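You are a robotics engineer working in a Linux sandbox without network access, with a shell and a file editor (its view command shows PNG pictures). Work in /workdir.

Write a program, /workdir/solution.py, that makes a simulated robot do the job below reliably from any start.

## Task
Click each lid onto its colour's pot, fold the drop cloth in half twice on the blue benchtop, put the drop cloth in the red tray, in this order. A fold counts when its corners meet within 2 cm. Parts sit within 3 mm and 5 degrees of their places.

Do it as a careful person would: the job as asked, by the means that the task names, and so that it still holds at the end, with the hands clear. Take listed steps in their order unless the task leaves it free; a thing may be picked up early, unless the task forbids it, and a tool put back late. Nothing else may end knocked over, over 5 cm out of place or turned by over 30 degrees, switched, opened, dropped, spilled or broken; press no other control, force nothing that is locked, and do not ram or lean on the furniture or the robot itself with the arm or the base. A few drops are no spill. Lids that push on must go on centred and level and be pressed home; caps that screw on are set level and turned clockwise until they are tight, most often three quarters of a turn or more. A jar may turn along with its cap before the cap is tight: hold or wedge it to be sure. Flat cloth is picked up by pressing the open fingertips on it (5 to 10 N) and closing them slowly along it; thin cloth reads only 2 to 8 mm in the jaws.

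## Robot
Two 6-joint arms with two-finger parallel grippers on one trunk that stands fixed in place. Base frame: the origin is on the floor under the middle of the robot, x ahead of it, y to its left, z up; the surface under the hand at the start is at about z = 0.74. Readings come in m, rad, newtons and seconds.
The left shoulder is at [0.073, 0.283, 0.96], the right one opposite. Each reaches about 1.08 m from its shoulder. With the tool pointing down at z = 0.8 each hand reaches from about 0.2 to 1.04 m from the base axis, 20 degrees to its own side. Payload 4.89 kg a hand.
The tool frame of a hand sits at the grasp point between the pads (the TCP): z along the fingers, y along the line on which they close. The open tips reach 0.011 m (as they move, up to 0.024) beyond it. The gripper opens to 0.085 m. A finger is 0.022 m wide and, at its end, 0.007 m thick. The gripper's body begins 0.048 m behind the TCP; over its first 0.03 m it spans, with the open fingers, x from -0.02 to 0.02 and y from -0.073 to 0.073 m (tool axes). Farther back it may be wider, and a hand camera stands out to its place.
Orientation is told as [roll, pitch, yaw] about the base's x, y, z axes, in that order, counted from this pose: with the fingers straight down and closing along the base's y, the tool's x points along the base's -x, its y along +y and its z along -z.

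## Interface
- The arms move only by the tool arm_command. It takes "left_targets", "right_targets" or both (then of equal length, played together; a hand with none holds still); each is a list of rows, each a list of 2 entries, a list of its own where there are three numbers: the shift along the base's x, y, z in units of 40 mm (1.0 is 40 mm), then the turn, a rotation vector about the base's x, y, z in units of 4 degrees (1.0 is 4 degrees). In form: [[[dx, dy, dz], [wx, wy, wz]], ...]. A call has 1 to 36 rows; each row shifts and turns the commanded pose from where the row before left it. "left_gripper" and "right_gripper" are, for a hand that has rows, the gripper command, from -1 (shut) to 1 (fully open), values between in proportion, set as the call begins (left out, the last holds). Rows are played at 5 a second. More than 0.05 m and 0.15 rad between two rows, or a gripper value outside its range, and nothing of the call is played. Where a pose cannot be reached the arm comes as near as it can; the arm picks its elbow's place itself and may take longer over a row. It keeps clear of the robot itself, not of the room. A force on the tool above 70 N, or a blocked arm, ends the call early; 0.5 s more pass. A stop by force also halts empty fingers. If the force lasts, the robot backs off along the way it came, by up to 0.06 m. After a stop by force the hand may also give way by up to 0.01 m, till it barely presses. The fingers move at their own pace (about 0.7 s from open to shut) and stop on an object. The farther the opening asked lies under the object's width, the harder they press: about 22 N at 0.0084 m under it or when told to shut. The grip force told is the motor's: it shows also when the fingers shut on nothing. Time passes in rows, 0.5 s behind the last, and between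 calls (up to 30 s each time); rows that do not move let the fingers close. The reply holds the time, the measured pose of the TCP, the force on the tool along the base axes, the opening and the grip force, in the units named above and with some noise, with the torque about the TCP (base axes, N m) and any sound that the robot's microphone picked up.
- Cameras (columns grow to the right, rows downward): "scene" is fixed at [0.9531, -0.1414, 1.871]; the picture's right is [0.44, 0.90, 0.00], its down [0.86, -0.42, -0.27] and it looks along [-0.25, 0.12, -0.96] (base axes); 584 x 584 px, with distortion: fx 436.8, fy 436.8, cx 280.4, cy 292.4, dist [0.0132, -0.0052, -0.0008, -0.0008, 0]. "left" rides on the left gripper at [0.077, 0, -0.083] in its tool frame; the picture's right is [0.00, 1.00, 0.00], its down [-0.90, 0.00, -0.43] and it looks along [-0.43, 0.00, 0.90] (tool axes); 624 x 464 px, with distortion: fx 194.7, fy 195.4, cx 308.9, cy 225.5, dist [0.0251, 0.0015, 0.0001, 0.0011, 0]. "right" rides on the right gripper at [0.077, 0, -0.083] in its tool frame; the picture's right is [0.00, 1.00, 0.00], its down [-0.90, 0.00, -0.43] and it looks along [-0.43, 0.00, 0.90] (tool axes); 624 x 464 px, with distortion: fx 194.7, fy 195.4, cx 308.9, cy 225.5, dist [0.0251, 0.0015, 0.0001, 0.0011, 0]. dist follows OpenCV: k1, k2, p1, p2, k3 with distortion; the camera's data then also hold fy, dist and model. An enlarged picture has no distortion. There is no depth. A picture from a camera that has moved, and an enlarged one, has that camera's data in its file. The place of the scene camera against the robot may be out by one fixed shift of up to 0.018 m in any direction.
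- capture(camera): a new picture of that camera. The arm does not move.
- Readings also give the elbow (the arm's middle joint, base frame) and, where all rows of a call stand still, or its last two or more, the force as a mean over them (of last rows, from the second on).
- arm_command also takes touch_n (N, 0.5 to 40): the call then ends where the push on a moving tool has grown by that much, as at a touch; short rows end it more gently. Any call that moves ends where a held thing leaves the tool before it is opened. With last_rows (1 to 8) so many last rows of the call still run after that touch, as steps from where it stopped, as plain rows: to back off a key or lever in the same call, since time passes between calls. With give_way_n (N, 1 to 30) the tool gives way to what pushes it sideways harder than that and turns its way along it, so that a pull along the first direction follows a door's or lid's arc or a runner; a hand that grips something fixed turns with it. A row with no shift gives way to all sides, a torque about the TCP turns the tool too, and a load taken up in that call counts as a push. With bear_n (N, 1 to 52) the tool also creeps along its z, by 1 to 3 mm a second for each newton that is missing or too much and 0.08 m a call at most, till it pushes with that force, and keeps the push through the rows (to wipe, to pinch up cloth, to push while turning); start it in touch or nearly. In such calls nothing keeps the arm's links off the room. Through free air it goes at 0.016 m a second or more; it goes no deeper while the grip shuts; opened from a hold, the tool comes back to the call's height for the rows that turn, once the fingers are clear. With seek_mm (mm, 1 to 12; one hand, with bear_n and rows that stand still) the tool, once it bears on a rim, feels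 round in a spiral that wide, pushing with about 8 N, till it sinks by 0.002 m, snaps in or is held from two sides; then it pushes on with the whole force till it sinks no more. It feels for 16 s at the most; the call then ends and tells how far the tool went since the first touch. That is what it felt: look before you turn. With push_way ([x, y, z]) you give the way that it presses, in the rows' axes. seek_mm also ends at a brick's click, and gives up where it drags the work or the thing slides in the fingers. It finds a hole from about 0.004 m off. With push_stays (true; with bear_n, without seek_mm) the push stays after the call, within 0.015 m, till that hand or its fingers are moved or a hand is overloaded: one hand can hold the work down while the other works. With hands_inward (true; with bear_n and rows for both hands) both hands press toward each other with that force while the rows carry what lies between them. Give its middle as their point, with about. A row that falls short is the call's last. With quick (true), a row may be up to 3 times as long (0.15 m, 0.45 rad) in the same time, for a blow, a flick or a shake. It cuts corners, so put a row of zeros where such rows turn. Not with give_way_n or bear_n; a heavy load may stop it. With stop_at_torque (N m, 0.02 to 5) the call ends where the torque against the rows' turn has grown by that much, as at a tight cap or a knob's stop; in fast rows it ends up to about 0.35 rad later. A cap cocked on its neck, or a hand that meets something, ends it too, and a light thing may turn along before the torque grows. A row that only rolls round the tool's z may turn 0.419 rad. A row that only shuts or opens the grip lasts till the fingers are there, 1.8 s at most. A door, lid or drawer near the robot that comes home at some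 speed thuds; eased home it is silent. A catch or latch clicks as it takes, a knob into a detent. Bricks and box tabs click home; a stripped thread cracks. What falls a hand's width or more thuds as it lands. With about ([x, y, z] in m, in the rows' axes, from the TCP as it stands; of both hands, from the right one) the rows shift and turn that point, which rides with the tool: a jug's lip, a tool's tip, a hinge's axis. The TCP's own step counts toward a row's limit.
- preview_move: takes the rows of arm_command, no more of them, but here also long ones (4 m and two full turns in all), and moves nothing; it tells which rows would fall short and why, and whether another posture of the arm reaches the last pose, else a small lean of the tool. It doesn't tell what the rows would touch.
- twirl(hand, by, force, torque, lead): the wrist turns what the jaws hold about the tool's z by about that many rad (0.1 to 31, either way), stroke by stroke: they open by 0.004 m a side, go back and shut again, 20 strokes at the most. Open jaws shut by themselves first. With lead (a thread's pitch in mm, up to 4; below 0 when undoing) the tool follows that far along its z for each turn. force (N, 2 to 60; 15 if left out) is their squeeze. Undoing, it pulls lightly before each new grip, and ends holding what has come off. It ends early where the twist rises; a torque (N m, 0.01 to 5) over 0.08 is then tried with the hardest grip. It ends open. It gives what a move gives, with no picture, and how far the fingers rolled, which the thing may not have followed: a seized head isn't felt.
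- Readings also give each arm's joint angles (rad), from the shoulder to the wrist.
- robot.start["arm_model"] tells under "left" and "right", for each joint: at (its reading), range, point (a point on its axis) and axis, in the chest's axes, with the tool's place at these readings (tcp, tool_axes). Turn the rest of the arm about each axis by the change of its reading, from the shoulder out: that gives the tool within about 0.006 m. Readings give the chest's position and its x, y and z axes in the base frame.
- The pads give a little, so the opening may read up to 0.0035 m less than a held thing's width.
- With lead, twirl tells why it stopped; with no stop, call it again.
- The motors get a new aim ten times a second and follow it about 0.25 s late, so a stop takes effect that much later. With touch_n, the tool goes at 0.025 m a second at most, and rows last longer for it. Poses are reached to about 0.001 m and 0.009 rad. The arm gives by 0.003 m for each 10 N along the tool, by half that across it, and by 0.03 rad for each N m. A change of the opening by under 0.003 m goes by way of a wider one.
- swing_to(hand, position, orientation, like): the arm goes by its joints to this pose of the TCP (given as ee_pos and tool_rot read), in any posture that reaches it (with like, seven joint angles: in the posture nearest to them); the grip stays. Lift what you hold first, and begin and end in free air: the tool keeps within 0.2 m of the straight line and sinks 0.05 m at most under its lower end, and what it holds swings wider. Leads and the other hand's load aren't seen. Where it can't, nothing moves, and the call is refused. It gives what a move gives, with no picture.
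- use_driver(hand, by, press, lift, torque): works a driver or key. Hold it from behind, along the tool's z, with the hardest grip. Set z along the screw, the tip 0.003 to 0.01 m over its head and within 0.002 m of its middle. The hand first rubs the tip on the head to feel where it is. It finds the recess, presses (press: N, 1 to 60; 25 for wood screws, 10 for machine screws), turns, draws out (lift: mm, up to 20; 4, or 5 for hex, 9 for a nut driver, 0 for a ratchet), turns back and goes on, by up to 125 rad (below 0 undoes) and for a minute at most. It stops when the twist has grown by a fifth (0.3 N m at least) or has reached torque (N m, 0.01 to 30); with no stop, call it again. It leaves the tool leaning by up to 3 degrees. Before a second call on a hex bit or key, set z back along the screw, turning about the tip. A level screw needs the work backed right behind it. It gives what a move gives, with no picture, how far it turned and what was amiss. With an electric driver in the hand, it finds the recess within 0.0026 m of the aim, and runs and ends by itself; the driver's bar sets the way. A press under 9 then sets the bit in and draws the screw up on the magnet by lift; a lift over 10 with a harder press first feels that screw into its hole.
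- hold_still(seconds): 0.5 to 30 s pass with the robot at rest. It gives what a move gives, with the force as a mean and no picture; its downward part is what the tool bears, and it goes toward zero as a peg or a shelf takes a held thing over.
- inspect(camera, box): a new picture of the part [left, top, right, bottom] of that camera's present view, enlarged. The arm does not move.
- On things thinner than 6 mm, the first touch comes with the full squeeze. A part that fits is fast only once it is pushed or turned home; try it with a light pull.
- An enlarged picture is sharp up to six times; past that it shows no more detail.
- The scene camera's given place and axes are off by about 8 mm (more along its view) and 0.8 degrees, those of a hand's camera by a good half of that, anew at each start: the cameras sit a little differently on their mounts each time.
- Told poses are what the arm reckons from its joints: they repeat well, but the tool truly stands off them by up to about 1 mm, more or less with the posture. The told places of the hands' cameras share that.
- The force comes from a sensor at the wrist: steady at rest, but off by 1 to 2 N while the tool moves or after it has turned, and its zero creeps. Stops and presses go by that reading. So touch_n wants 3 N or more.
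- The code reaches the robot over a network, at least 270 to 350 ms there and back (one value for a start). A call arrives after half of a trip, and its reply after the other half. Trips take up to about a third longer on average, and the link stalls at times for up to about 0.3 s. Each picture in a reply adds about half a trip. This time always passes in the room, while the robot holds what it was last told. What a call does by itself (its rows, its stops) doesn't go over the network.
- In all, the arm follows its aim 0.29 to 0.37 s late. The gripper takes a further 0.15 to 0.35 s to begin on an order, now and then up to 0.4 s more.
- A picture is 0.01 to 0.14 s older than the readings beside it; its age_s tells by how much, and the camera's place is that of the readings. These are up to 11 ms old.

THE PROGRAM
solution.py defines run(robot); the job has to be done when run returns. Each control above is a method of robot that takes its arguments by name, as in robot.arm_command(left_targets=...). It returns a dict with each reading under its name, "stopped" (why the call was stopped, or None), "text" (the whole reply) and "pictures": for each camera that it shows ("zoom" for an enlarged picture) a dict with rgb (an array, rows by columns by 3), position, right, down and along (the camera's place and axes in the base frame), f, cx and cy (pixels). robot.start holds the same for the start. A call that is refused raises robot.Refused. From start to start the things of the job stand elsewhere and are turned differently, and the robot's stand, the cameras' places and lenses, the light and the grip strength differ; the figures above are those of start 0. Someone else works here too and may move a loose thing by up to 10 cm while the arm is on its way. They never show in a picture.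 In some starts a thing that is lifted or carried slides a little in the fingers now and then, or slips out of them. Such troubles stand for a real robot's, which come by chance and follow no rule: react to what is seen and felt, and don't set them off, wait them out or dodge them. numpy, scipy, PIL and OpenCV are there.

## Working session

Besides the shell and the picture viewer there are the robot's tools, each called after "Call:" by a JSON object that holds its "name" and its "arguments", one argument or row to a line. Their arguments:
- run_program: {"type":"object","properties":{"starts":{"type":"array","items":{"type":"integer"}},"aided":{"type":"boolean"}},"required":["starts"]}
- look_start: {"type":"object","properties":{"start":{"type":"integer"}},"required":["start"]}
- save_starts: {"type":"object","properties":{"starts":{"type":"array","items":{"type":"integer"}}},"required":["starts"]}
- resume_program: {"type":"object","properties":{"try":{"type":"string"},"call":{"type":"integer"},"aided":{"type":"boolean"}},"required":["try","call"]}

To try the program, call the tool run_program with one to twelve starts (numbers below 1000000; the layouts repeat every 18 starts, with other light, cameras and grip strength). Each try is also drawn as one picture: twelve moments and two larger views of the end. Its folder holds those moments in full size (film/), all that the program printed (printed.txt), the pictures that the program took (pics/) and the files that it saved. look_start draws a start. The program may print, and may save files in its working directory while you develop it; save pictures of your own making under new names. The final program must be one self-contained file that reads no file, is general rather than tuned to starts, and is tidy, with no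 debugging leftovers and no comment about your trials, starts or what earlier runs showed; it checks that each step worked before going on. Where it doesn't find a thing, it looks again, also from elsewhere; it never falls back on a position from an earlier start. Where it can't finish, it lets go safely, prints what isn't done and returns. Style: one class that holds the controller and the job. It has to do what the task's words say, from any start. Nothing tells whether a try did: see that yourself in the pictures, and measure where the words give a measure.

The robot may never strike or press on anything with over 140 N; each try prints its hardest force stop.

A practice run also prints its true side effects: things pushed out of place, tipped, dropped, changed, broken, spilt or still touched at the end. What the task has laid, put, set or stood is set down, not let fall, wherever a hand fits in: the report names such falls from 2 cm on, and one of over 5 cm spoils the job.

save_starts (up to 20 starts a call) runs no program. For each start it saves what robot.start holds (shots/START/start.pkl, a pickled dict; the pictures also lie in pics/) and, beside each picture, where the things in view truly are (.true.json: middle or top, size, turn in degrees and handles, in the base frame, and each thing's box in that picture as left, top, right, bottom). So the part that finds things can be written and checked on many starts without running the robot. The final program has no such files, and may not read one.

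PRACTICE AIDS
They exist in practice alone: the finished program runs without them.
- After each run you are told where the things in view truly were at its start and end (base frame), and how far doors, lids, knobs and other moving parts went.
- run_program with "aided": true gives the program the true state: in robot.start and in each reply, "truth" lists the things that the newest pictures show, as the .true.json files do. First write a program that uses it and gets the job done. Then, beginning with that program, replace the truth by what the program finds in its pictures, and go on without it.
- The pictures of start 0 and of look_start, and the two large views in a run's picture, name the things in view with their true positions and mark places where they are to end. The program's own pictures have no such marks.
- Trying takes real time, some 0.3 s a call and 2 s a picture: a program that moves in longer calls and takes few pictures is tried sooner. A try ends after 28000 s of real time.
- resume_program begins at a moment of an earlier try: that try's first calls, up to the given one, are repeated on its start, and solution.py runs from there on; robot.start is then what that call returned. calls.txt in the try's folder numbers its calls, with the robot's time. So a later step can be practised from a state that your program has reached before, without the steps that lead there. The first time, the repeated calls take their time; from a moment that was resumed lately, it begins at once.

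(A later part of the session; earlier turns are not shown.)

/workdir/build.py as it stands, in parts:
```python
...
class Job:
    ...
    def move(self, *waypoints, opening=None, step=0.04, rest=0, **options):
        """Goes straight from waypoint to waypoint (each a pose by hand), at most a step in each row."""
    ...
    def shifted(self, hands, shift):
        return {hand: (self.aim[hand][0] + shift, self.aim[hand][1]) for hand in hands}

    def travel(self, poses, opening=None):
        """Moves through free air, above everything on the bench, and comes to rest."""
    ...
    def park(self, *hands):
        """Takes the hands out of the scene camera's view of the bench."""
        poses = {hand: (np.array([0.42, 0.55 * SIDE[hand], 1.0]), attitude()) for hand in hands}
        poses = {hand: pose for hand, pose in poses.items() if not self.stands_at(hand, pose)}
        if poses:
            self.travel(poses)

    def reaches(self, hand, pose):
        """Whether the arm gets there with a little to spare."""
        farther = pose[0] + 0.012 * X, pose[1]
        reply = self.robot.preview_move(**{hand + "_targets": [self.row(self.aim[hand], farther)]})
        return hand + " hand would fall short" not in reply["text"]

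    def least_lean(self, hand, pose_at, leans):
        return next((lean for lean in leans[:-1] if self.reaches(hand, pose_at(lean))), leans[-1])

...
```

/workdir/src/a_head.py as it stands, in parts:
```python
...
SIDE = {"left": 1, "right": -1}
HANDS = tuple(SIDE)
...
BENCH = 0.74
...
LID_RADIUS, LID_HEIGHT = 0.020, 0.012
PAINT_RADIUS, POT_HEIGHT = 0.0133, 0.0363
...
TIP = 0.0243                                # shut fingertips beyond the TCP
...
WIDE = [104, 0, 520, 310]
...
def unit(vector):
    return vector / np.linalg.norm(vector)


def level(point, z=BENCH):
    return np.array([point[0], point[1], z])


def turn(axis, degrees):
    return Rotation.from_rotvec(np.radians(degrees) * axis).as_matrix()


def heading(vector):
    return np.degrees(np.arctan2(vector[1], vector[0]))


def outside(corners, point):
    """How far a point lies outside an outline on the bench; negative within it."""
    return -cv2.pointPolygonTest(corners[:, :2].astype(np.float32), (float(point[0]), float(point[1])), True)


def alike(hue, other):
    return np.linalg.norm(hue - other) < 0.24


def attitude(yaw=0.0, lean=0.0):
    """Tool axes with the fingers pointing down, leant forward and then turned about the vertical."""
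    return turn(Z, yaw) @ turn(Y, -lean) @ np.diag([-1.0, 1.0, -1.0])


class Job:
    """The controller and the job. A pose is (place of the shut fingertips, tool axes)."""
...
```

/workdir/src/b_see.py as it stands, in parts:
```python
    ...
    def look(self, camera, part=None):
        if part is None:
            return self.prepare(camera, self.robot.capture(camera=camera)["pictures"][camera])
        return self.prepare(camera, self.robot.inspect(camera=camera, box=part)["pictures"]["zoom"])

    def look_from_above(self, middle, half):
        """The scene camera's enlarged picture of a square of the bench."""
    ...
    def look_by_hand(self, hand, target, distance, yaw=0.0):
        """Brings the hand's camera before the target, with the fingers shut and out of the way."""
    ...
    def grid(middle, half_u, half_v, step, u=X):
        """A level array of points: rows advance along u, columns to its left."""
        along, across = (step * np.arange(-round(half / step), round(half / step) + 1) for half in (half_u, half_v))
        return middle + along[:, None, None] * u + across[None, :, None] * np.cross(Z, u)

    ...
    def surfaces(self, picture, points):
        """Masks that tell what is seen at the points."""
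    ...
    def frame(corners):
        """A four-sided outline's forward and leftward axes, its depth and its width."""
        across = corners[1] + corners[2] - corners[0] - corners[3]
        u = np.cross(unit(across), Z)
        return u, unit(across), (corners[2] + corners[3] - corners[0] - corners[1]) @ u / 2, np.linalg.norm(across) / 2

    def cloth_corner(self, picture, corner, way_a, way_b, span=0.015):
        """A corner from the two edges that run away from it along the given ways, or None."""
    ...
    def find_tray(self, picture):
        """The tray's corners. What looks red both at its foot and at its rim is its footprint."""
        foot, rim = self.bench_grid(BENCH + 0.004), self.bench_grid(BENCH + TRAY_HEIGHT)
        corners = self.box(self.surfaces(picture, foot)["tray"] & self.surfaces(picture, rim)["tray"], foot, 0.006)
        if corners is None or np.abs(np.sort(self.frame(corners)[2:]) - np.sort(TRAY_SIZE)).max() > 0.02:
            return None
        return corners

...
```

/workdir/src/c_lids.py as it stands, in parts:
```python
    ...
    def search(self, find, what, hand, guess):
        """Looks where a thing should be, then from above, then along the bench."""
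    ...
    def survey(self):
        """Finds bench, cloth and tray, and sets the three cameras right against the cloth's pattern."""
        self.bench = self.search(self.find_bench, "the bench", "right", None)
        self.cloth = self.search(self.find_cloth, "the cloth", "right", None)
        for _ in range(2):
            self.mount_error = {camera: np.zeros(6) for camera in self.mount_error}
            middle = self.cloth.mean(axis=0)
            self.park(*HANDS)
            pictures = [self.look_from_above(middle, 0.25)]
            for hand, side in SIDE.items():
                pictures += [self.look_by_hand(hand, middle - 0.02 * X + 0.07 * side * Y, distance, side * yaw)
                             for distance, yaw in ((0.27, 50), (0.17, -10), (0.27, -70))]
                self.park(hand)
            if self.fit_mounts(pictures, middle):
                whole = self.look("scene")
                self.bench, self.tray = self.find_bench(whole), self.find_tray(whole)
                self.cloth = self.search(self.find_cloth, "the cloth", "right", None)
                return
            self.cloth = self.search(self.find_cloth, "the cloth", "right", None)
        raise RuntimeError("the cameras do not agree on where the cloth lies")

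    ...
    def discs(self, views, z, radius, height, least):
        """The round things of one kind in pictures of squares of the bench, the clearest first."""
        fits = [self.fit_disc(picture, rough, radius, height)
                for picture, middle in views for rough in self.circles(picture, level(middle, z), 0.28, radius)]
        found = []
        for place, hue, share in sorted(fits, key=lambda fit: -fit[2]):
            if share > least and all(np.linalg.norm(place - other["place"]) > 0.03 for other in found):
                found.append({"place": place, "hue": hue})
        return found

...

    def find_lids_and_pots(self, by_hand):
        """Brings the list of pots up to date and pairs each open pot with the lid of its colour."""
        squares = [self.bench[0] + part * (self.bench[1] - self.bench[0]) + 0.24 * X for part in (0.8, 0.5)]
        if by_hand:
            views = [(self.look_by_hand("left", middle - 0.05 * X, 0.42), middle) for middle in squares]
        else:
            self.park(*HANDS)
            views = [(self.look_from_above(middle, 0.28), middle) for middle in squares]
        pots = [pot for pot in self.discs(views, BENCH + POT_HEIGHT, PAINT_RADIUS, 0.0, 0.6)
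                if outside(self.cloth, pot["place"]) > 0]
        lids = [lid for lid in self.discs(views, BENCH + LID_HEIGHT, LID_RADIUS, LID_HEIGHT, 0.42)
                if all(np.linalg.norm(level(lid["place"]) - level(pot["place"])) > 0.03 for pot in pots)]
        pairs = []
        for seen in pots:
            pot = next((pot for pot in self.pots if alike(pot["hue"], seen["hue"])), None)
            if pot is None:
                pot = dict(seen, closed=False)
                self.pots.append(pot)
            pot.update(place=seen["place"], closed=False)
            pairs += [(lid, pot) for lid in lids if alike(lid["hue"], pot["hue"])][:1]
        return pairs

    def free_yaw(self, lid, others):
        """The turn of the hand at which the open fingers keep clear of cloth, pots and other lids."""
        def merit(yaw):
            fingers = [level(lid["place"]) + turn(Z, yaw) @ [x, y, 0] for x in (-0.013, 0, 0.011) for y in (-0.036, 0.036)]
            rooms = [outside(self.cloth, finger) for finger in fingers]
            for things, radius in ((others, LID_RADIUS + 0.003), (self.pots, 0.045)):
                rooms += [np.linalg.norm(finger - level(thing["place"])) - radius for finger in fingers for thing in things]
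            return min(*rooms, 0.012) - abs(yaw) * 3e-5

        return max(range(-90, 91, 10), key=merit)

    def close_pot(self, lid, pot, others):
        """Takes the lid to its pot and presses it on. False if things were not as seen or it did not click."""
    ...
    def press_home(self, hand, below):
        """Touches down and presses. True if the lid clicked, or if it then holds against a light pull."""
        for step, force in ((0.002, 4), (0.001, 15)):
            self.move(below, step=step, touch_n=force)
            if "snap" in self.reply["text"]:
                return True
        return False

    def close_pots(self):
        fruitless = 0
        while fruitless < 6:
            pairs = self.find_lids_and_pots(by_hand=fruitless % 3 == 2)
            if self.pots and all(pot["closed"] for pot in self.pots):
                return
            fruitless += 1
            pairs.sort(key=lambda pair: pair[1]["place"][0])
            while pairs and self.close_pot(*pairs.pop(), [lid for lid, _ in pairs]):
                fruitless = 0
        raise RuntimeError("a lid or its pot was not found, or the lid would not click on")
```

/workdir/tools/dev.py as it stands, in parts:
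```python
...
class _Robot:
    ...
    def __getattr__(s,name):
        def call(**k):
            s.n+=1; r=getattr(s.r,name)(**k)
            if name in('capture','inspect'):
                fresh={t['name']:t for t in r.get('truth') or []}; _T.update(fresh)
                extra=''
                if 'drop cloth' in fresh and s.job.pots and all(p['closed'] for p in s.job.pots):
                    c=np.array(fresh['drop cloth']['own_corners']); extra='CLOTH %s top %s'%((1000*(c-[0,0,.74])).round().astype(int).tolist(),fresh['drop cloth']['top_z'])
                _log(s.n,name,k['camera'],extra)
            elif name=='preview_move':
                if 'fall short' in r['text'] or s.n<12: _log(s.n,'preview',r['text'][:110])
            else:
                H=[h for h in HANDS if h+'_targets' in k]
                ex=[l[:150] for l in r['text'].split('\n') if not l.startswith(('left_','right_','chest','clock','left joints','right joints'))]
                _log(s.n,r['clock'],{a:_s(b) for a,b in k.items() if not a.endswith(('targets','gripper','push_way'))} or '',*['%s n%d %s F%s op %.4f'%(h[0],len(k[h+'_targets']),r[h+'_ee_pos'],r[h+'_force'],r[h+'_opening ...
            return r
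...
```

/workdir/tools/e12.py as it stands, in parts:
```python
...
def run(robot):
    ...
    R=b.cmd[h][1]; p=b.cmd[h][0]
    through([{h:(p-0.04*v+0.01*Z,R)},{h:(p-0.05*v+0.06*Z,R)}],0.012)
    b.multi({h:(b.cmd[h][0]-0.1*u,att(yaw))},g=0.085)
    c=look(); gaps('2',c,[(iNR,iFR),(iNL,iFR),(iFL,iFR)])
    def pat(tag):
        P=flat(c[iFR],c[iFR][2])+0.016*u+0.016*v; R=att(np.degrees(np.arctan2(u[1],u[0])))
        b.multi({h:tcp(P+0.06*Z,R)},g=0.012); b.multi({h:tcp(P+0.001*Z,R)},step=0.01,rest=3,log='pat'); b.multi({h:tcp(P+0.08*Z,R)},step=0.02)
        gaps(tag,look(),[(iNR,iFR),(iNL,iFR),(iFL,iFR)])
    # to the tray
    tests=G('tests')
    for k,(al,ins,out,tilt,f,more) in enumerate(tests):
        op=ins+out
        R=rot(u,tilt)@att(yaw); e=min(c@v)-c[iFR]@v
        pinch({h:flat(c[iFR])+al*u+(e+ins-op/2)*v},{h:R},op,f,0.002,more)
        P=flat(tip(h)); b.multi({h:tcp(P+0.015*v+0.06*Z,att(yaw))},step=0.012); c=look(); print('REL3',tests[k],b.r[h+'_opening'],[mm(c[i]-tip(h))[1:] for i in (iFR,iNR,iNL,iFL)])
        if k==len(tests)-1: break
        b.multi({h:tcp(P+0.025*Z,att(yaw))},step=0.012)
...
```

```bash
cd /workdir; python3 - <<'E'
s=open('src/c_lids.py').read()
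old=s[s.index("    def find_lids_and_pots"):s.index("    def free_yaw")]
new='''    def find_lids_and_pots(self, by_hand):
        """Brings the list of pots up to date and returns the lids that lie loose."""
        squares = [self.bench[0] + part * (self.bench[1] - self.bench[0]) + 0.24 * X for part in (0.8, 0.5)]
        if by_hand:
            views = [(self.look_by_hand("left", middle - 0.05 * X, 0.42), middle) for middle in squares]
        else:
            self.park(*HANDS)
            views = [(self.look_from_above(middle, 0.28), middle) for middle in squares]
        for seen in self.discs(views, BENCH + POT_HEIGHT, PAINT_RADIUS, 0.0, 0.7)[::-1]:
            if outside(self.cloth, seen["place"]) > 0:
                pot = self.pot_for(seen)
                if pot is None:
                    self.pots.append(dict(seen, closed=False))
                elif seen["share"] > 0.85 or not pot["closed"]:
                    pot.update(place=seen["place"], closed=False)
        return [lid for lid in self.discs(views, BENCH + LID_HEIGHT, LID_RADIUS, LID_HEIGHT, 0.45)
                if not any(alike(lid["hue"], pot["hue"]) if pot["closed"]
                           else np.linalg.norm(level(lid["place"]) - level(pot["place"])) < 0.03 for pot in self.pots)]

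    def pot_for(self, thing):
        return next((pot for pot in self.pots if alike(pot["hue"], thing["hue"])), None)

'''
s=s.replace(old,new)
s=s.replace('found.append({"place": place, "hue": hue})','found.append({"place": place, "hue": hue, "share": share})')
old=s[s.index("    def close_pots"):]
new='''    def close_pots(self):
        fruitless = 0
        while fruitless < 6:
            lids = self.find_lids_and_pots(by_hand=fruitless % 3 == 2)
            if self.pots and all(pot["closed"] for pot in self.pots) and (not lids or fruitless > 2):
                return
            fruitless += 1
            while lids:
                lid = lids.pop(0)
                pot = self.pot_for(lid)
                if pot is not None and not pot["closed"] and self.close_pot(lid, pot, lids):
                    fruitless = 0
        raise RuntimeError("a lid or its pot was not found, or the lid would not click on")

'''
s=s.replace(old,new)
s=s.replace("True if the lid clicked, or if it then holds against a light pull.","True if the lid clicked.")
open('src/c_lids.py','w').write(s)
E
cat > src/d_cloth.py <<'E'
    # ------------------------------------------------------------------ cloth

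    def holds_cloth(self, *hands):
        return all(self.opening(hand) > 0.001 for hand in hands)

    def pinch(self, grips, opening, force, tilts=()):
        """Presses the open fingertips down astride an edge and shuts them along the bench.

        Each tilt is (opening, turn of the hand) on the way, to keep the outer finger under a thick edge.
        """
        short = TIP - np.interp(opening, (0.021, 0.042, 0.051, 0.064), (0.0245, 0.0225, 0.021, 0.0182))

        def over(height):
            return {hand: (level(place, BENCH + height - short), axes) for hand, (place, axes) in grips.items()}

        if not self.travel(over(0.04), opening):
            return False
        self.move(over(0.04), rest=2)
        drift = {hand: self.reply[hand + "_force"][2] for hand in grips}
        self.move(over(0.002), step=0.01, rest=1)
        for hand, (_, axes) in grips.items():
            press = {"bear_n": max(1.0, force + drift[hand]), "push_way": [0, 0, -1]}
            self.move(self.shifted([hand], 0), rest=1, **press)
            for narrower, tilt in tilts:
                self.move({hand: (self.aim[hand][0], tilt @ axes)}, opening=narrower, rest=1, **press)
            self.move(self.shifted([hand], 0), opening=0.0005, rest=1, **press)
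        self.move({hand: (self.aim[hand][0] + 0.012 * Z, axes) for hand, (_, axes) in grips.items()},
                  opening=0.0, step=0.005, rest=1)
        return self.holds_cloth(*grips)

    def let_go(self, hands, outward):
        """Opens the fingers while drawing them off the edge, so that it lies down flat, and lifts them."""
        self.move(self.shifted(hands, 0.021 * outward), opening=0.053, step=0.0075)
        self.move(self.shifted(hands, 0.06 * Z), step=0.02)

    def carry(self, *waypoints, step=0.014, rest=0):
        hands = list(waypoints[0])
        if not self.move(*waypoints, step=step, rest=rest) and self.holds_cloth(*hands):
            self.move(waypoints[-1], step=step, rest=rest)
        if not self.holds_cloth(*hands):
            raise RuntimeError("the cloth slipped out of the fingers")

    def strip_place(self, width):
        """The middle of the folded cloth's open edge: near the bench's front, between tray and pots."""
        front = (self.bench[0, 0] + self.bench[1, 0]) / 2 + 0.068
        rim = np.concatenate(np.linspace(self.tray, np.roll(self.tray, 1, axis=0), 30))
        right = max(rim[rim[:, 0] < front + 0.19, 1], default=rim[:, 1].max()) + width / 2
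        left = min(pot["place"][1] for pot in self.pots) - 0.043 - width / 2
        return level([front, np.clip(left, right + 0.055, right + 0.09)])

    def lower_edge(self, expected, width):
        """The two corners that already lie on the bench while the hands still hold the other two."""
        ends = {}
        for hand, side in SIDE.items():
            guess = expected + side * width / 2 * Y
            corner = self.cloth_corner(self.look(hand, WIDE), guess, X, -side * Y, span=0.025)
            ends[hand] = guess if corner is None else corner
        return ends

    def fold_once(self):
        """Lifts the cloth by its near edge, lays the hanging half down and brings the held half back over it."""
        inside, from_side, opening = 0.034, 0.035, 0.042
        self.tray = self.search(self.find_tray, "the tray", "right", self.tray)
        for _ in range(4):
            self.cloth = self.search(self.find_cloth, "the cloth", "right", self.cloth)
            u, v, depth, width = self.frame(self.cloth)
            corners = {"right": self.cloth[0], "left": self.cloth[1]}
            if self.pinch({hand: (corners[hand] + (inside - opening / 2) * u - side * from_side * v,
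                                  attitude(heading(u) - 90 * side)) for hand, side in SIDE.items()}, opening, 7):
                break
            self.let_go(HANDS, -u)
            self.park("left")
        else:
            raise RuntimeError("the cloth's edge could not be picked up")
        left, right = (self.aim[hand][0] for hand in HANDS)
        span, hang = np.linalg.norm(left - right) - 0.004, depth - inside

        def both(middle, u, forward, height, lean=0.0):
            v = np.cross(Z, u)
            return {hand: (level(middle, BENCH + height) + forward * u + side * span / 2 * v,
                           turn(v, -lean) @ attitude(heading(u) - 90 * side)) for hand, side in SIDE.items()}

        start, edge = (left + right) / 2, self.strip_place(width)
        ahead = np.clip(edge[0] + 0.09 - start[0], 0.0, 0.08)
        self.carry(both(start, u, ahead / 2, 0.1), both(start, u, ahead, hang + 0.02), step=0.025)
        self.carry(*(both(edge, X, *point) for point in ((0, hang + 0.02), (0.02, hang), (0.06, hang - 0.02),
                                                         (0.18, hang - 0.13, 15), (0.14, 0.11, 10))), rest=1)
        ends = self.lower_edge(edge + 0.007 * X, width)
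        edge, u = (ends["left"] + ends["right"]) / 2, np.cross(unit(ends["left"] - ends["right"]), Z)
        self.carry(*(both(edge, u, inside - 0.002 + forward, height)
                     for forward, height in ((0.05, 0.075), (0.01, 0.04), (0, 0.028))), step=0.012, rest=1)
        self.let_go(HANDS, -u)
        self.park("left")
        self.check_fold(edge + depth / 4 * u, depth / 2, width)

    def check_fold(self, middle, depth, width):
        """Corners that miss each other make the outline larger than half the cloth."""
        self.cloth = self.search(self.find_cloth, "the cloth", "right", middle[None])
        sides = np.linalg.norm(self.cloth - np.roll(self.cloth, 1, axis=0), axis=1)
        if np.abs(sides - [depth, width, depth, width]).max() > 0.025:
            raise RuntimeError("the cloth's corners do not meet")

    def take_end(self, hand, corner, u, inward, inside, force, tilts):
        """Picks up all layers of a folded end. Returns the gripped spot's place on the bench, or None."""
        upright, outward_down, opening = attitude(heading(u)), np.cross(inward, Z), inside + 0.009
        place = corner + GRIP_ALONG * u + (inside - opening / 2) * inward
        if self.pinch({hand: (place, turn(outward_down, tilts[0]) @ upright)}, opening, force,
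                      [(narrower, turn(outward_down, more)) for narrower, more in zip((0.035, 0.02), tilts[1:])]):
            place = level(self.aim[hand][0])
            self.move({hand: (place + 0.02 * inward + 0.055 * Z, upright)},
                      {hand: (place + 0.07 * inward + 0.085 * Z, upright)}, step=0.014, rest=1)
            spot = place - (GRIP_ALONG - 0.022) * u + 0.005 * inward
            if self.holds_cloth(hand) and self.bare_share(hand, spot, u) > 0.7:
                return place
            self.move({hand: (place + 0.02 * inward + 0.05 * Z, upright)},
                      {hand: (place + 0.025 * Z, upright)}, step=0.014)
        self.let_go([hand], -inward)
        return None

    def bare_share(self, hand, spot, u):
        return self.surfaces(self.look(hand), self.grid(level(spot), 0.01, 0.01, 0.001, u))["bench"].mean()

    def fold_again(self):
        """Carries the strip's left end over to its right end."""
        inside = 0.04
        for attempt in range(4):
            u, v, depth, width = self.frame(self.cloth)
            far_end = self.cloth[1] + GRIP_ALONG * u + 0.06 * Z, turn(u, -3.5) @ attitude(heading(u))
            hand = "right" if self.reaches("right", far_end) else "left"
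            self.park(*set(HANDS) - {hand})
            start = self.take_end(hand, self.cloth[1], u, -v, inside, 8 + 4 * attempt, [3.5])
            if start is not None:
                break
            self.cloth = self.search(self.find_cloth, "the cloth", hand, self.cloth)
        else:
            raise RuntimeError("the two layers could not be picked up together")

        def arc(corner, first, last):
            way = corner + GRIP_ALONG * u + (inside + 0.002) * v - start
            poses = [(start + way * (0.25 * (1 - np.cos(np.pi * t)) + 0.5 * t)
                      + Z * (0.012 + 0.013 * t + 0.42 * np.linalg.norm(way) * np.sin(np.pi * t)),
                      turn(u, roll * np.interp(t, (0.3, 0.8), (0, 1))) @ attitude(heading(u)))
                     for t in np.arange(first, last + 0.01, 0.04)]
            self.carry(*({hand: pose} for pose in poses), step=0.025, rest=1)

        corner = self.cloth[0] + (inside / 2) * v
        roll = self.least_lean(hand, lambda roll: (corner + GRIP_ALONG * u + inside * v + 0.07 * Z,
                                                   turn(u, roll) @ attitude(heading(u))), (20, 10, 0, -10, -20))
        arc(corner, 0.36, 0.6)
        seen = self.cloth_corner(self.look(hand), corner, v, u, span=0.03)
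        corner = corner if seen is None else seen
        arc(corner, 0.64, 1.0)
        self.move(self.shifted([hand], 0), opening=0.035)
        self.move(self.shifted([hand], 0.01 * Z - 0.04 * v), self.shifted([hand], 0.06 * Z - 0.04 * v), step=0.012)
        self.park("left")
        self.check_fold(corner + depth / 2 * u + width / 4 * v, depth, width / 2)

    def put_in_tray(self):
        """Lifts the folded cloth by its open end and lays it down lengthwise in the tray."""
        hand, inside = "right", 0.045
        self.tray = self.search(self.find_tray, "the tray", hand, self.tray)
        for _ in range(4):
            u, v, depth, width = self.frame(self.cloth)
            start = self.take_end(hand, self.cloth[0], u, v, inside, 18, [5.5, 2.5, 10])
            if start is not None:
                break
            self.cloth = self.search(self.find_cloth, "the cloth", hand, self.cloth)
        else:
            raise RuntimeError("the four layers could not be picked up together")
        hang = width - inside
        self.carry({hand: (start + 0.09 * v + (hang + 0.07) * Z, attitude(heading(u)))})

        def over_tray(forward, height, lean):
            way, across, length, breadth = self.frame(self.tray)
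            v = way if length > breadth else across
            u = np.cross(v, Z)
            place = self.tray.mean(axis=0) + (GRIP_ALONG - depth / 2) * u + (inside - width / 2 + forward) * v
            return place + height * Z, turn(u, lean) @ attitude(heading(u))

        def within_reach(forward, height, lean):
            lean = self.least_lean(hand, lambda lean: over_tray(forward, height, lean), range(lean, 51, 10))
            return {hand: over_tray(forward, height, lean)}

        self.carry(within_reach(hang, hang + 0.07, 20), rest=1)
        seen = self.find_tray(self.look(hand))
        self.tray = self.tray if seen is None else seen
        self.carry(*(within_reach(*point) for point in ((hang, hang + 0.07, 20), (hang - 0.01, hang + 0.02, 20),
                                                        (hang - 0.06, hang - 0.02, 0), (0.01, 0.04, 0), (0, 0.028, 0))), rest=1)
        self.let_go([hand], -unit(level(self.aim[hand][1][:, 1], 0)))
        self.cloth = self.search(self.find_cloth, "the cloth", hand, self.tray)
        if max(outside(self.tray, corner) for corner in self.cloth) > 0.005:
            raise RuntimeError("the cloth lies over the tray's rim")

E
cat > src/z_run.py <<'E'
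    # ------------------------------------------------------------------ the job

    def run(self):
        self.survey()
        self.close_pots()
        self.fold_once()
        self.fold_again()
        self.put_in_tray()
        self.park(*HANDS)


def run(robot):
    Job(robot).run()
E
sed -i 's/^TRAY_SIZE, TRAY_HEIGHT = .*/&\nGRIP_ALONG = 0.06                           # a folded end is taken this far from its open corner/' src/a_head.py
./mk tools/dev.py
```

```text
801 solution.py
```

Call:
{"name": "run_program", "arguments": {
  "starts": [205,208,211,216,220,228],
  "aided": true
}}

```text
start 205: the program ran to its end; ended at 494 s after 252 calls; force stops 0; side effects: none; picture: runs/021_start205/film.png
truly, at the start (base frame, m): red pot lid middle [0.851, 0.255, 0.746], turned -33.0 degrees; orange pot lid middle [0.722, 0.448, 0.746], turned -126.0 degrees; yellow pot lid middle [0.737, 0.597, 0.746], turned -170.0 degrees; green pot lid middle [0.84, 0.377, 0.746], turned 168.0 degrees; blue pot lid middle [0.778, 0.25, 0.746], turned -9.0 degrees; purple pot lid middle [0.713, 0.27, 0.746], turned 172.0 degrees; pink pot lid middle [0.854, 0.442, 0.746], turned -5.0 degrees; black pot lid middle [0.805, 0.559, 0.746], turned -32.0 degrees; drop cloth middle [0.882, 0.008, 0.741], its own corners [[0.717, 0.194, 0.741], [0.749, -0.202, 0.741], [1.045, -0.174, 0.741], [1.013, 0.212, 0.741]], 100% lying open; blue benchtop top [1.035, 0.05, 0.74], turned 0.0 degrees; cloth tray top [0.92, -0.372, 0.744], turned -107.0 degrees; paint pot set middle [0.965, 0.385, 0.758], turned -90.0 degrees
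truly, at the end (base frame, m): red pot lid middle [0.935, 0.477, 0.774], turned -33.0 degrees; orange pot lid middle [0.935, 0.417, 0.774], turned -126.0 degrees; yellow pot lid middle [0.935, 0.357, 0.774], turned -170.0 degrees; green pot lid middle [0.935, 0.297, 0.774], turned 169.0 degrees; blue pot lid middle [0.995, 0.477, 0.774], turned -8.0 degrees; purple pot lid middle [0.995, 0.417, 0.774], turned 172.0 degrees; pink pot lid middle [0.995, 0.357, 0.774], turned -35.0 degrees; black pot lid middle [0.995, 0.297, 0.774], turned -31.0 degrees; drop cloth middle [0.808, -0.08, 0.744], its own corners [[0.754, -0.186, 0.746], [0.744, -0.181, 0.742], [0.746, -0.179, 0.741], [0.754, -0.184, 0.751]], 27% lying open; blue benchtop top [1.035, 0.05, 0.74], turned 0.0 degrees; cloth tray top [0.92, -0.372, 0.744], turned -107.0 degrees; red tray middle [0.92, -0.372, 0.755], turned -107.0 degrees
crashed

start 208: the program ran to its end; ended at 497 s after 258 calls; force stops 0; side effects: none; picture: runs/021_start208/film.png
truly, at the start (base frame, m): red pot lid middle [0.843, 0.256, 0.746], turned -10.0 degrees; orange pot lid middle [0.772, 0.198, 0.746], turned -2.0 degrees; yellow pot lid middle [0.763, 0.435, 0.746], turned -83.0 degrees; green pot lid middle [0.847, 0.441, 0.746], turned 105.0 degrees; blue pot lid middle [0.959, 0.529, 0.746], turned -135.0 degrees; purple pot lid middle [0.711, 0.19, 0.746], turned -4.0 degrees; pink pot lid middle [0.739, 0.508, 0.746], turned -122.0 degrees; black pot lid middle [0.864, 0.357, 0.746], turned -118.0 degrees; drop cloth middle [0.917, -0.023, 0.741], its own corners [[0.755, 0.166, 0.741], [0.78, -0.23, 0.741], [1.077, -0.208, 0.741], [1.052, 0.179, 0.741]], 100% lying open; blue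 benchtop top [1.035, 0.0, 0.74], turned 0.0 degrees; cloth tray top [0.886, -0.409, 0.744], turned -81.0 degrees
truly, at the end (base frame, m): red pot lid middle [0.937, 0.429, 0.774], turned -10.0 degrees; orange pot lid middle [0.937, 0.369, 0.774], turned 68.0 degrees; yellow pot lid middle [0.937, 0.309, 0.774], turned -82.0 degrees; green pot lid middle [0.936, 0.249, 0.774], turned 104.0 degrees; blue pot lid middle [0.997, 0.429, 0.774], turned -132.0 degrees; purple pot lid middle [0.997, 0.369, 0.774], turned -5.0 degrees; pink pot lid middle [0.997, 0.309, 0.774], turned -122.0 degrees; black pot lid middle [0.996, 0.249, 0.774], turned -118.0 degrees; drop cloth middle [0.809, -0.144, 0.745], its own corners [[0.742, -0.249, 0.741], [0.743, -0.221, 0.742], [0.749, -0.221, 0.741], [0.743, -0.254, 0.743]], 26% lying open; blue benchtop top [1.035, 0.0, 0.74], turned 0.0 degrees; cloth tray top [0.886, -0.409, 0.744], turned -81.0 degrees; red tray middle [0.886, -0.409, 0.755], turned -81.0 degrees
crashed

start 211: the program ran to its end; ended at 504 s after 249 calls; force stops 0; side effects: none; picture: runs/021_start211/film.png
truly, at the start (base frame, m): red pot lid middle [0.615, 0.26, 0.746], turned -79.0 degrees; orange pot lid middle [0.63, 0.364, 0.746], turned -10.0 degrees; yellow pot lid middle [0.632, 0.433, 0.746], turned 131.0 degrees; green pot lid middle [0.631, 0.529, 0.746], turned 51.0 degrees; blue pot lid middle [0.739, 0.294, 0.746], turned -99.0 degrees; purple pot lid middle [0.707, 0.2, 0.746], turned 118.0 degrees; pink pot lid middle [0.727, 0.376, 0.746], turned -140.0 degrees; black pot lid middle [0.775, 0.532, 0.746], turned 120.0 degrees; drop cloth middle [0.786, -0.043, 0.741], its own corners [[0.622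, 0.144, 0.741], [0.652, -0.252, 0.741], [0.948, -0.227, 0.741], [0.919, 0.16, 0.741]], 100% lying open; blue benchtop top [0.935, 0.0, 0.74], turned 0.0 degrees; cloth tray top [0.896, -0.389, 0.744], turned -111.0 degrees; paint pot set middle [0.865, 0.335, 0.758], turned -90.0 degrees
truly, at the end (base frame, m): red pot lid middle [0.842, 0.42, 0.774], turned -80.0 degrees; orange pot lid middle [0.841, 0.36, 0.774], turned -49.0 degrees; yellow pot lid middle [0.841, 0.3, 0.774], turned 132.0 degrees; green pot lid middle [0.841, 0.24, 0.774], turned 50.0 degrees; blue pot lid middle [0.902, 0.42, 0.774], turned -99.0 degrees; purple pot lid middle [0.901, 0.36, 0.774], turned 118.0 degrees; pink pot lid middle [0.901, 0.3, 0.774], turned -140.0 degrees; black pot lid middle [0.901, 0.24, 0.774], turned 121.0 degrees; drop cloth middle [0.709, -0.112, 0.744], its own corners [[0.632, -0.22, 0.741], [0.64, -0.191, 0.743], [0.643, -0.19, 0.741], [0.634, -0.22, 0.743]], 28% lying open; blue benchtop top [0.935, 0.0, 0.74], turned 0.0 degrees; cloth tray top [0.896, -0.389, 0.744], turned -111.0 degrees; red tray middle [0.896, -0.389, 0.755], turned -111.0 degrees
crashed

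start 216: the program ran to its end; ended at 406 s after 208 calls; force stops 0; side effects: none; picture: runs/021_start216/film.png
truly, at the start (base frame, m): red pot lid middle [0.819, 0.471, 0.746], turned -1.0 degrees; orange pot lid middle [0.697, 0.293, 0.746], turned 41.0 degrees; yellow pot lid middle [0.697, 0.366, 0.746], turned -90.0 degrees; green pot lid middle [0.643, 0.457, 0.746], turned 13.0 degrees; blue pot lid middle [0.675, 0.161, 0.746], turned -11.0 degrees; purple pot lid middle [0.75, 0.219, 0.746], turned -176.0 degrees; pink pot lid middle [0.603, 0.186, 0.746], turned -2.0 degrees; black pot lid middle [0.613, 0.299, 0.746], turned 55.0 degrees; drop cloth middle [0.773, -0.071, 0.741], its own corners [[0.633, 0.135, 0.741], [0.614, -0.262, 0.741], [0.911, -0.273, 0.741], [0.93, 0.115, 0.741]], 100% lying open; blue benchtop top [0.935, -0.05, 0.74], turned 0.0 degrees; cloth tray top [0.765, -0.428, 0.744], turned -79.0 degrees; paint pot set middle [0.865, 0.285, 0.758], turned -90.0 degrees
truly, at the end (base frame, m): red pot lid middle [0.836, 0.375, 0.774], turned -1.0 degrees; orange pot lid middle [0.836, 0.315, 0.774], turned 41.0 degrees; yellow pot lid middle [0.836, 0.255, 0.774], turned -90.0 degrees; green pot lid middle [0.836, 0.195, 0.774], turned 13.0 degrees; blue pot lid middle [0.896, 0.375, 0.774], turned -91.0 degrees; purple pot lid middle [0.896, 0.315, 0.774], turned -176.0 degrees; pink pot lid middle [0.896, 0.255, 0.774], turned -2.0 degrees; black pot lid middle [0.896, 0.195, 0.774], turned 55.0 degrees; drop cloth middle [0.783, -0.426, 0.755], its own corners [[0.671, -0.369, 0.745], [0.711, -0.418, 0.745], [0.809, -0.34, 0.745], [0.669, -0.372, 0.746]], 25% lying open; blue benchtop top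 [0.935, -0.05, 0.74], turned 0.0 degrees; cloth tray top [0.765, -0.428, 0.744], turned -79.0 degrees

start 220: the program ran to its end; ended at 470 s after 260 calls; force stops 0; side effects: none; picture: runs/021_start220/film.png
truly, at the start (base frame, m): red pot lid middle [0.662, -0.08, 0.746], turned 175.0 degrees; orange pot lid middle [0.764, 0.048, 0.746], turned -22.0 degrees; yellow pot lid middle [0.69, 0.306, 0.746], turned -178.0 degrees; green pot lid middle [0.752, 0.407, 0.746], turned 5.0 degrees; blue pot lid middle [0.789, 0.262, 0.746], turned -117.0 degrees; purple pot lid middle [0.78, 0.122, 0.746], turned -44.0 degrees; pink pot lid middle [0.715, 0.149, 0.746], turned -86.0 degrees; black pot lid middle [0.646, 0.145, 0.746], turned 93.0 degrees; drop cloth middle [0.864, -0.172, 0.741], its own corners [[0.701, 0.016, 0.741], [0.728, -0.38, 0.741], [1.025, -0.356, 0.741], [0.998, 0.031, 0.741]], 100% lying open; blue benchtop top [0.985, -0.15, 0.74], turned 0.0 degrees; cloth tray top [0.792, -0.543, 0.744], turned -86.0 degrees
truly, at the end (base frame, m): red pot lid middle [0.886, 0.275, 0.774], turned 175.0 degrees; orange pot lid middle [0.885, 0.215, 0.774], turned 57.0 degrees; yellow pot lid middle [0.884, 0.155, 0.774], turned -178.0 degrees; green pot lid middle [0.884, 0.095, 0.774], turned 5.0 degrees; blue pot lid middle [0.946, 0.275, 0.774], turned -119.0 degrees; purple pot lid middle [0.945, 0.215, 0.774], turned -45.0 degrees; pink pot lid middle [0.944, 0.155, 0.774], turned -87.0 degrees; black pot lid middle [0.944, 0.095, 0.774], turned 100.0 degrees; drop cloth middle [0.769, -0.257, 0.745], its own corners [[0.691, -0.36, 0.741], [0.693, -0.338, 0.741], [0.714, -0.346, 0.741], [0.694, -0.352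, 0.743]], 27% lying open; blue benchtop top [0.985, -0.15, 0.74], turned 0.0 degrees; cloth tray top [0.792, -0.543, 0.744], turned -86.0 degrees; red tray middle [0.792, -0.543, 0.755], turned -86.0 degrees
crashed

start 228: the program ran to its end; ended at 29 s after 20 calls; force stops 0; side effects: none; picture: runs/021_start228/film.png
truly, at the start (base frame, m): red pot lid middle [0.695, 0.322, 0.746], turned -108.0 degrees; orange pot lid middle [0.636, 0.142, 0.746], turned -159.0 degrees; yellow pot lid middle [0.665, 0.409, 0.746], turned -71.0 degrees; green pot lid middle [0.711, 0.251, 0.746], turned -22.0 degrees; blue pot lid middle [0.634, 0.214, 0.746], turned 66.0 degrees; purple pot lid middle [0.71, 0.105, 0.746], turned -48.0 degrees; pink pot lid middle [0.93, 0.445, 0.746], turned 13.0 degrees; black pot lid middle [0.63, 0.28, 0.746], turned -4.0 degrees; drop cloth middle [0.764, -0.133, 0.741], its own corners [[0.592, 0.047, 0.741], [0.639, -0.348, 0.741], [0.934, -0.309, 0.741], [0.887, 0.076, 0.741]], 100% lying open; blue benchtop top [0.935, -0.1, 0.74], turned 0.0 degrees; cloth tray top [0.875, -0.538, 0.744], turned -99.0 degrees; paint pot set middle [0.865, 0.235, 0.758], turned -90.0 degrees
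truly, at the end (base frame, m): red pot lid middle [0.695, 0.322, 0.746], turned -108.0 degrees; orange pot lid middle [0.636, 0.142, 0.746], turned -159.0 degrees; yellow pot lid middle [0.665, 0.409, 0.746], turned -71.0 degrees; green pot lid middle [0.711, 0.251, 0.746], turned -22.0 degrees; blue pot lid middle [0.634, 0.214, 0.746], turned 66.0 degrees; purple pot lid middle [0.71, 0.105, 0.746], turned -48.0 degrees; pink pot lid middle [0.93, 0.445, 0.746], turned 13.0 degrees; black pot lid middle [0.63, 0.28, 0.746], turned -4.0 degrees; drop cloth middle [0.764, -0.133, 0.741], its own corners [[0.592, 0.047, 0.741], [0.639, -0.348, 0.741], [0.934, -0.309, 0.741], [0.887, 0.076, 0.741]], 100% lying open; blue benchtop top [0.935, -0.1, 0.74], turned 0.0 degrees; cloth tray top [0.875, -0.538, 0.744], turned -99.0 degrees; paint pot set middle [0.865, 0.235, 0.758], turned -90.0 degrees
crashed
```

```bash
cd /workdir && ls && cat src/a_head.py src/a_move.py
```

```text
__pycache__
build.py
mk
pics
py
runs
shots
solution.py
src
start0
tools
"""Click the lids onto their pots, fold the drop cloth twice and lay it in the red tray."""
import cv2
import numpy as np
from scipy import ndimage
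from scipy.optimize import least_squares, linear_sum_assignment
from scipy.spatial.transform import Rotation

X, Y, Z = np.eye(3)
SIDE = {"left": 1, "right": -1}
HANDS = tuple(SIDE)

# Sizes of the things and of the hand (m).
BENCH = 0.74
CLOTH_TOP = BENCH + 0.0015
LID_RADIUS, LID_HEIGHT = 0.020, 0.012
PAINT_RADIUS, POT_HEIGHT = 0.0133, 0.0363
SEAT = 0.028                                # a closed lid stands this much higher than a loose one
TRAY_SIZE, TRAY_HEIGHT = (0.28, 0.21), 0.03
GRIP_ALONG = 0.06                           # a folded end is taken this far from its open corner
TIP = 0.0243                                # shut fingertips beyond the TCP
CAMERA = np.array([0.077, 0.0, -0.083])     # hand camera in the tool frame
BENCH_COLOUR = np.array([92, 122, 156])     # in white light

# Parts of a hand camera's picture that are enlarged.
WIDE = [104, 0, 520, 310]
CLOSE = [162, 70, 462, 294]


def unit(vector):
    return vector / np.linalg.norm(vector)


def level(point, z=BENCH):
    return np.array([point[0], point[1], z])


def turn(axis, degrees):
    return Rotation.from_rotvec(np.radians(degrees) * axis).as_matrix()


def heading(vector):
    return np.degrees(np.arctan2(vector[1], vector[0]))


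def outside(corners, point):
    """How far a point lies outside an outline on the bench; negative within it."""
    return -cv2.pointPolygonTest(corners[:, :2].astype(np.float32), (float(point[0]), float(point[1])), True)


def alike(hue, other):
    return np.linalg.norm(hue - other) < 0.24


def attitude(yaw=0.0, lean=0.0):
    """Tool axes with the fingers pointing down, leant forward and then turned about the vertical."""
    return turn(Z, yaw) @ turn(Y, -lean) @ np.diag([-1.0, 1.0, -1.0])


class Job:
    """The controller and the job. A pose is (place of the shut fingertips, tool axes)."""

    def __init__(self, robot):
        self.robot = robot
        self.reply = robot.start
        self.aim = {hand: self.pose(hand) for hand in HANDS}
        self.mount_error = {camera: np.zeros(6) for camera in ("scene",) + HANDS}
        self.bench = self.cloth = self.tray = None      # corners: near right, near left, far left, far right
        self.pots = []

    # ------------------------------------------------------------------ moving

    def pose(self, hand):
        axes = Rotation.from_euler("xyz", self.reply[hand + "_tool_rot"]).as_matrix() @ attitude()
        return np.array(self.reply[hand + "_ee_pos"]) + TIP * axes[:, 2], axes

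    def opening(self, hand):
        return self.reply[hand + "_opening"]

    @staticmethod
    def change(start, end):
        """The TCP's shift (m) and turn (rad) from one pose to another."""
        return (end[0] - start[0] - TIP * (end[1][:, 2] - start[1][:, 2]),
                Rotation.from_matrix(end[1] @ start[1].T).as_rotvec())

    def row(self, start, end):
        shift, twist = self.change(start, end)
        return [(shift / 0.04).tolist(), (np.degrees(twist) / 4).tolist()]

    def stands_at(self, hand, pose):
        shift, twist = self.change(self.pose(hand), pose)
        return np.linalg.norm(shift) < 0.002 and np.linalg.norm(twist) < 0.02

    def play(self, paths, opening=None, **options):
        """Plays an equally long list of poses for each hand. False if the robot cut it short."""
        for first in range(0, max(map(len, paths.values())), 36):
            call = dict(options)
            for hand, path in paths.items():
                poses = [self.aim[hand]] + path[first:first + 36]
                call[hand + "_targets"] = [self.row(*pair) for pair in zip(poses, poses[1:])]
                if opening is not None:
                    call[hand + "_gripper"] = float(opening / 0.0425 - 1)
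            self.reply = self.robot.arm_command(**call)
            cut = bool(self.reply["stopped"]) or "out of reach" in self.reply["text"]
            for hand, path in paths.items():
                last = path[first:first + 36][-1]
                self.aim[hand] = last if not cut and self.stands_at(hand, last) else self.pose(hand)
            if cut:
                return False
        return True

    def move(self, *waypoints, opening=None, step=0.04, rest=0, **options):
        """Goes straight from waypoint to waypoint (each a pose by hand), at most a step in each row."""
        paths = {hand: [self.aim[hand]] for hand in waypoints[0]}
        for waypoint in waypoints:
            changes = {hand: self.change(path[-1], waypoint[hand]) for hand, path in paths.items()}
            rows = 1 + int(max(max(np.linalg.norm(shift) / step, np.linalg.norm(twist) / 0.13)
                               for shift, twist in changes.values()))
            for hand, path in paths.items():
                place, axes = path[-1]
                path += [(place + part * (waypoint[hand][0] - place),
                          Rotation.from_rotvec(part * changes[hand][1]).as_matrix() @ axes)
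                         for part in np.arange(1, rows + 1) / rows]
        return self.play({hand: path[1:] + path[-1:] * rest for hand, path in paths.items()}, opening, **options)

    def shifted(self, hands, shift):
        return {hand: (self.aim[hand][0] + shift, self.aim[hand][1]) for hand in hands}

    def travel(self, poses, opening=None):
        """Moves through free air, above everything on the bench, and comes to rest."""
        def raised(some):
            return {hand: (level(some[hand][0], max(some[hand][0][2], BENCH + 0.06)), some[hand][1]) for hand in poses}

        arrived = self.move(raised(self.aim), raised(poses), poses, opening=opening, rest=1)
        if arrived and not all(self.stands_at(hand, pose) for hand, pose in poses.items()):
            arrived = self.move(poses, rest=1)
        return arrived

    def park(self, *hands):
        """Takes the hands out of the scene camera's view of the bench."""
        poses = {hand: (np.array([0.42, 0.55 * SIDE[hand], 1.0]), attitude()) for hand in hands}
        poses = {hand: pose for hand, pose in poses.items() if not self.stands_at(hand, pose)}
        if poses:
            self.travel(poses)

    def reaches(self, hand, pose):
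        """Whether the arm gets there with a little to spare."""
        farther = pose[0] + 0.012 * X, pose[1]
        reply = self.robot.preview_move(**{hand + "_targets": [self.row(self.aim[hand], farther)]})
        return hand + " hand would fall short" not in reply["text"]

    def least_lean(self, hand, pose_at, leans):
        return next((lean for lean in leans[:-1] if self.reaches(hand, pose_at(lean))), leans[-1])
```

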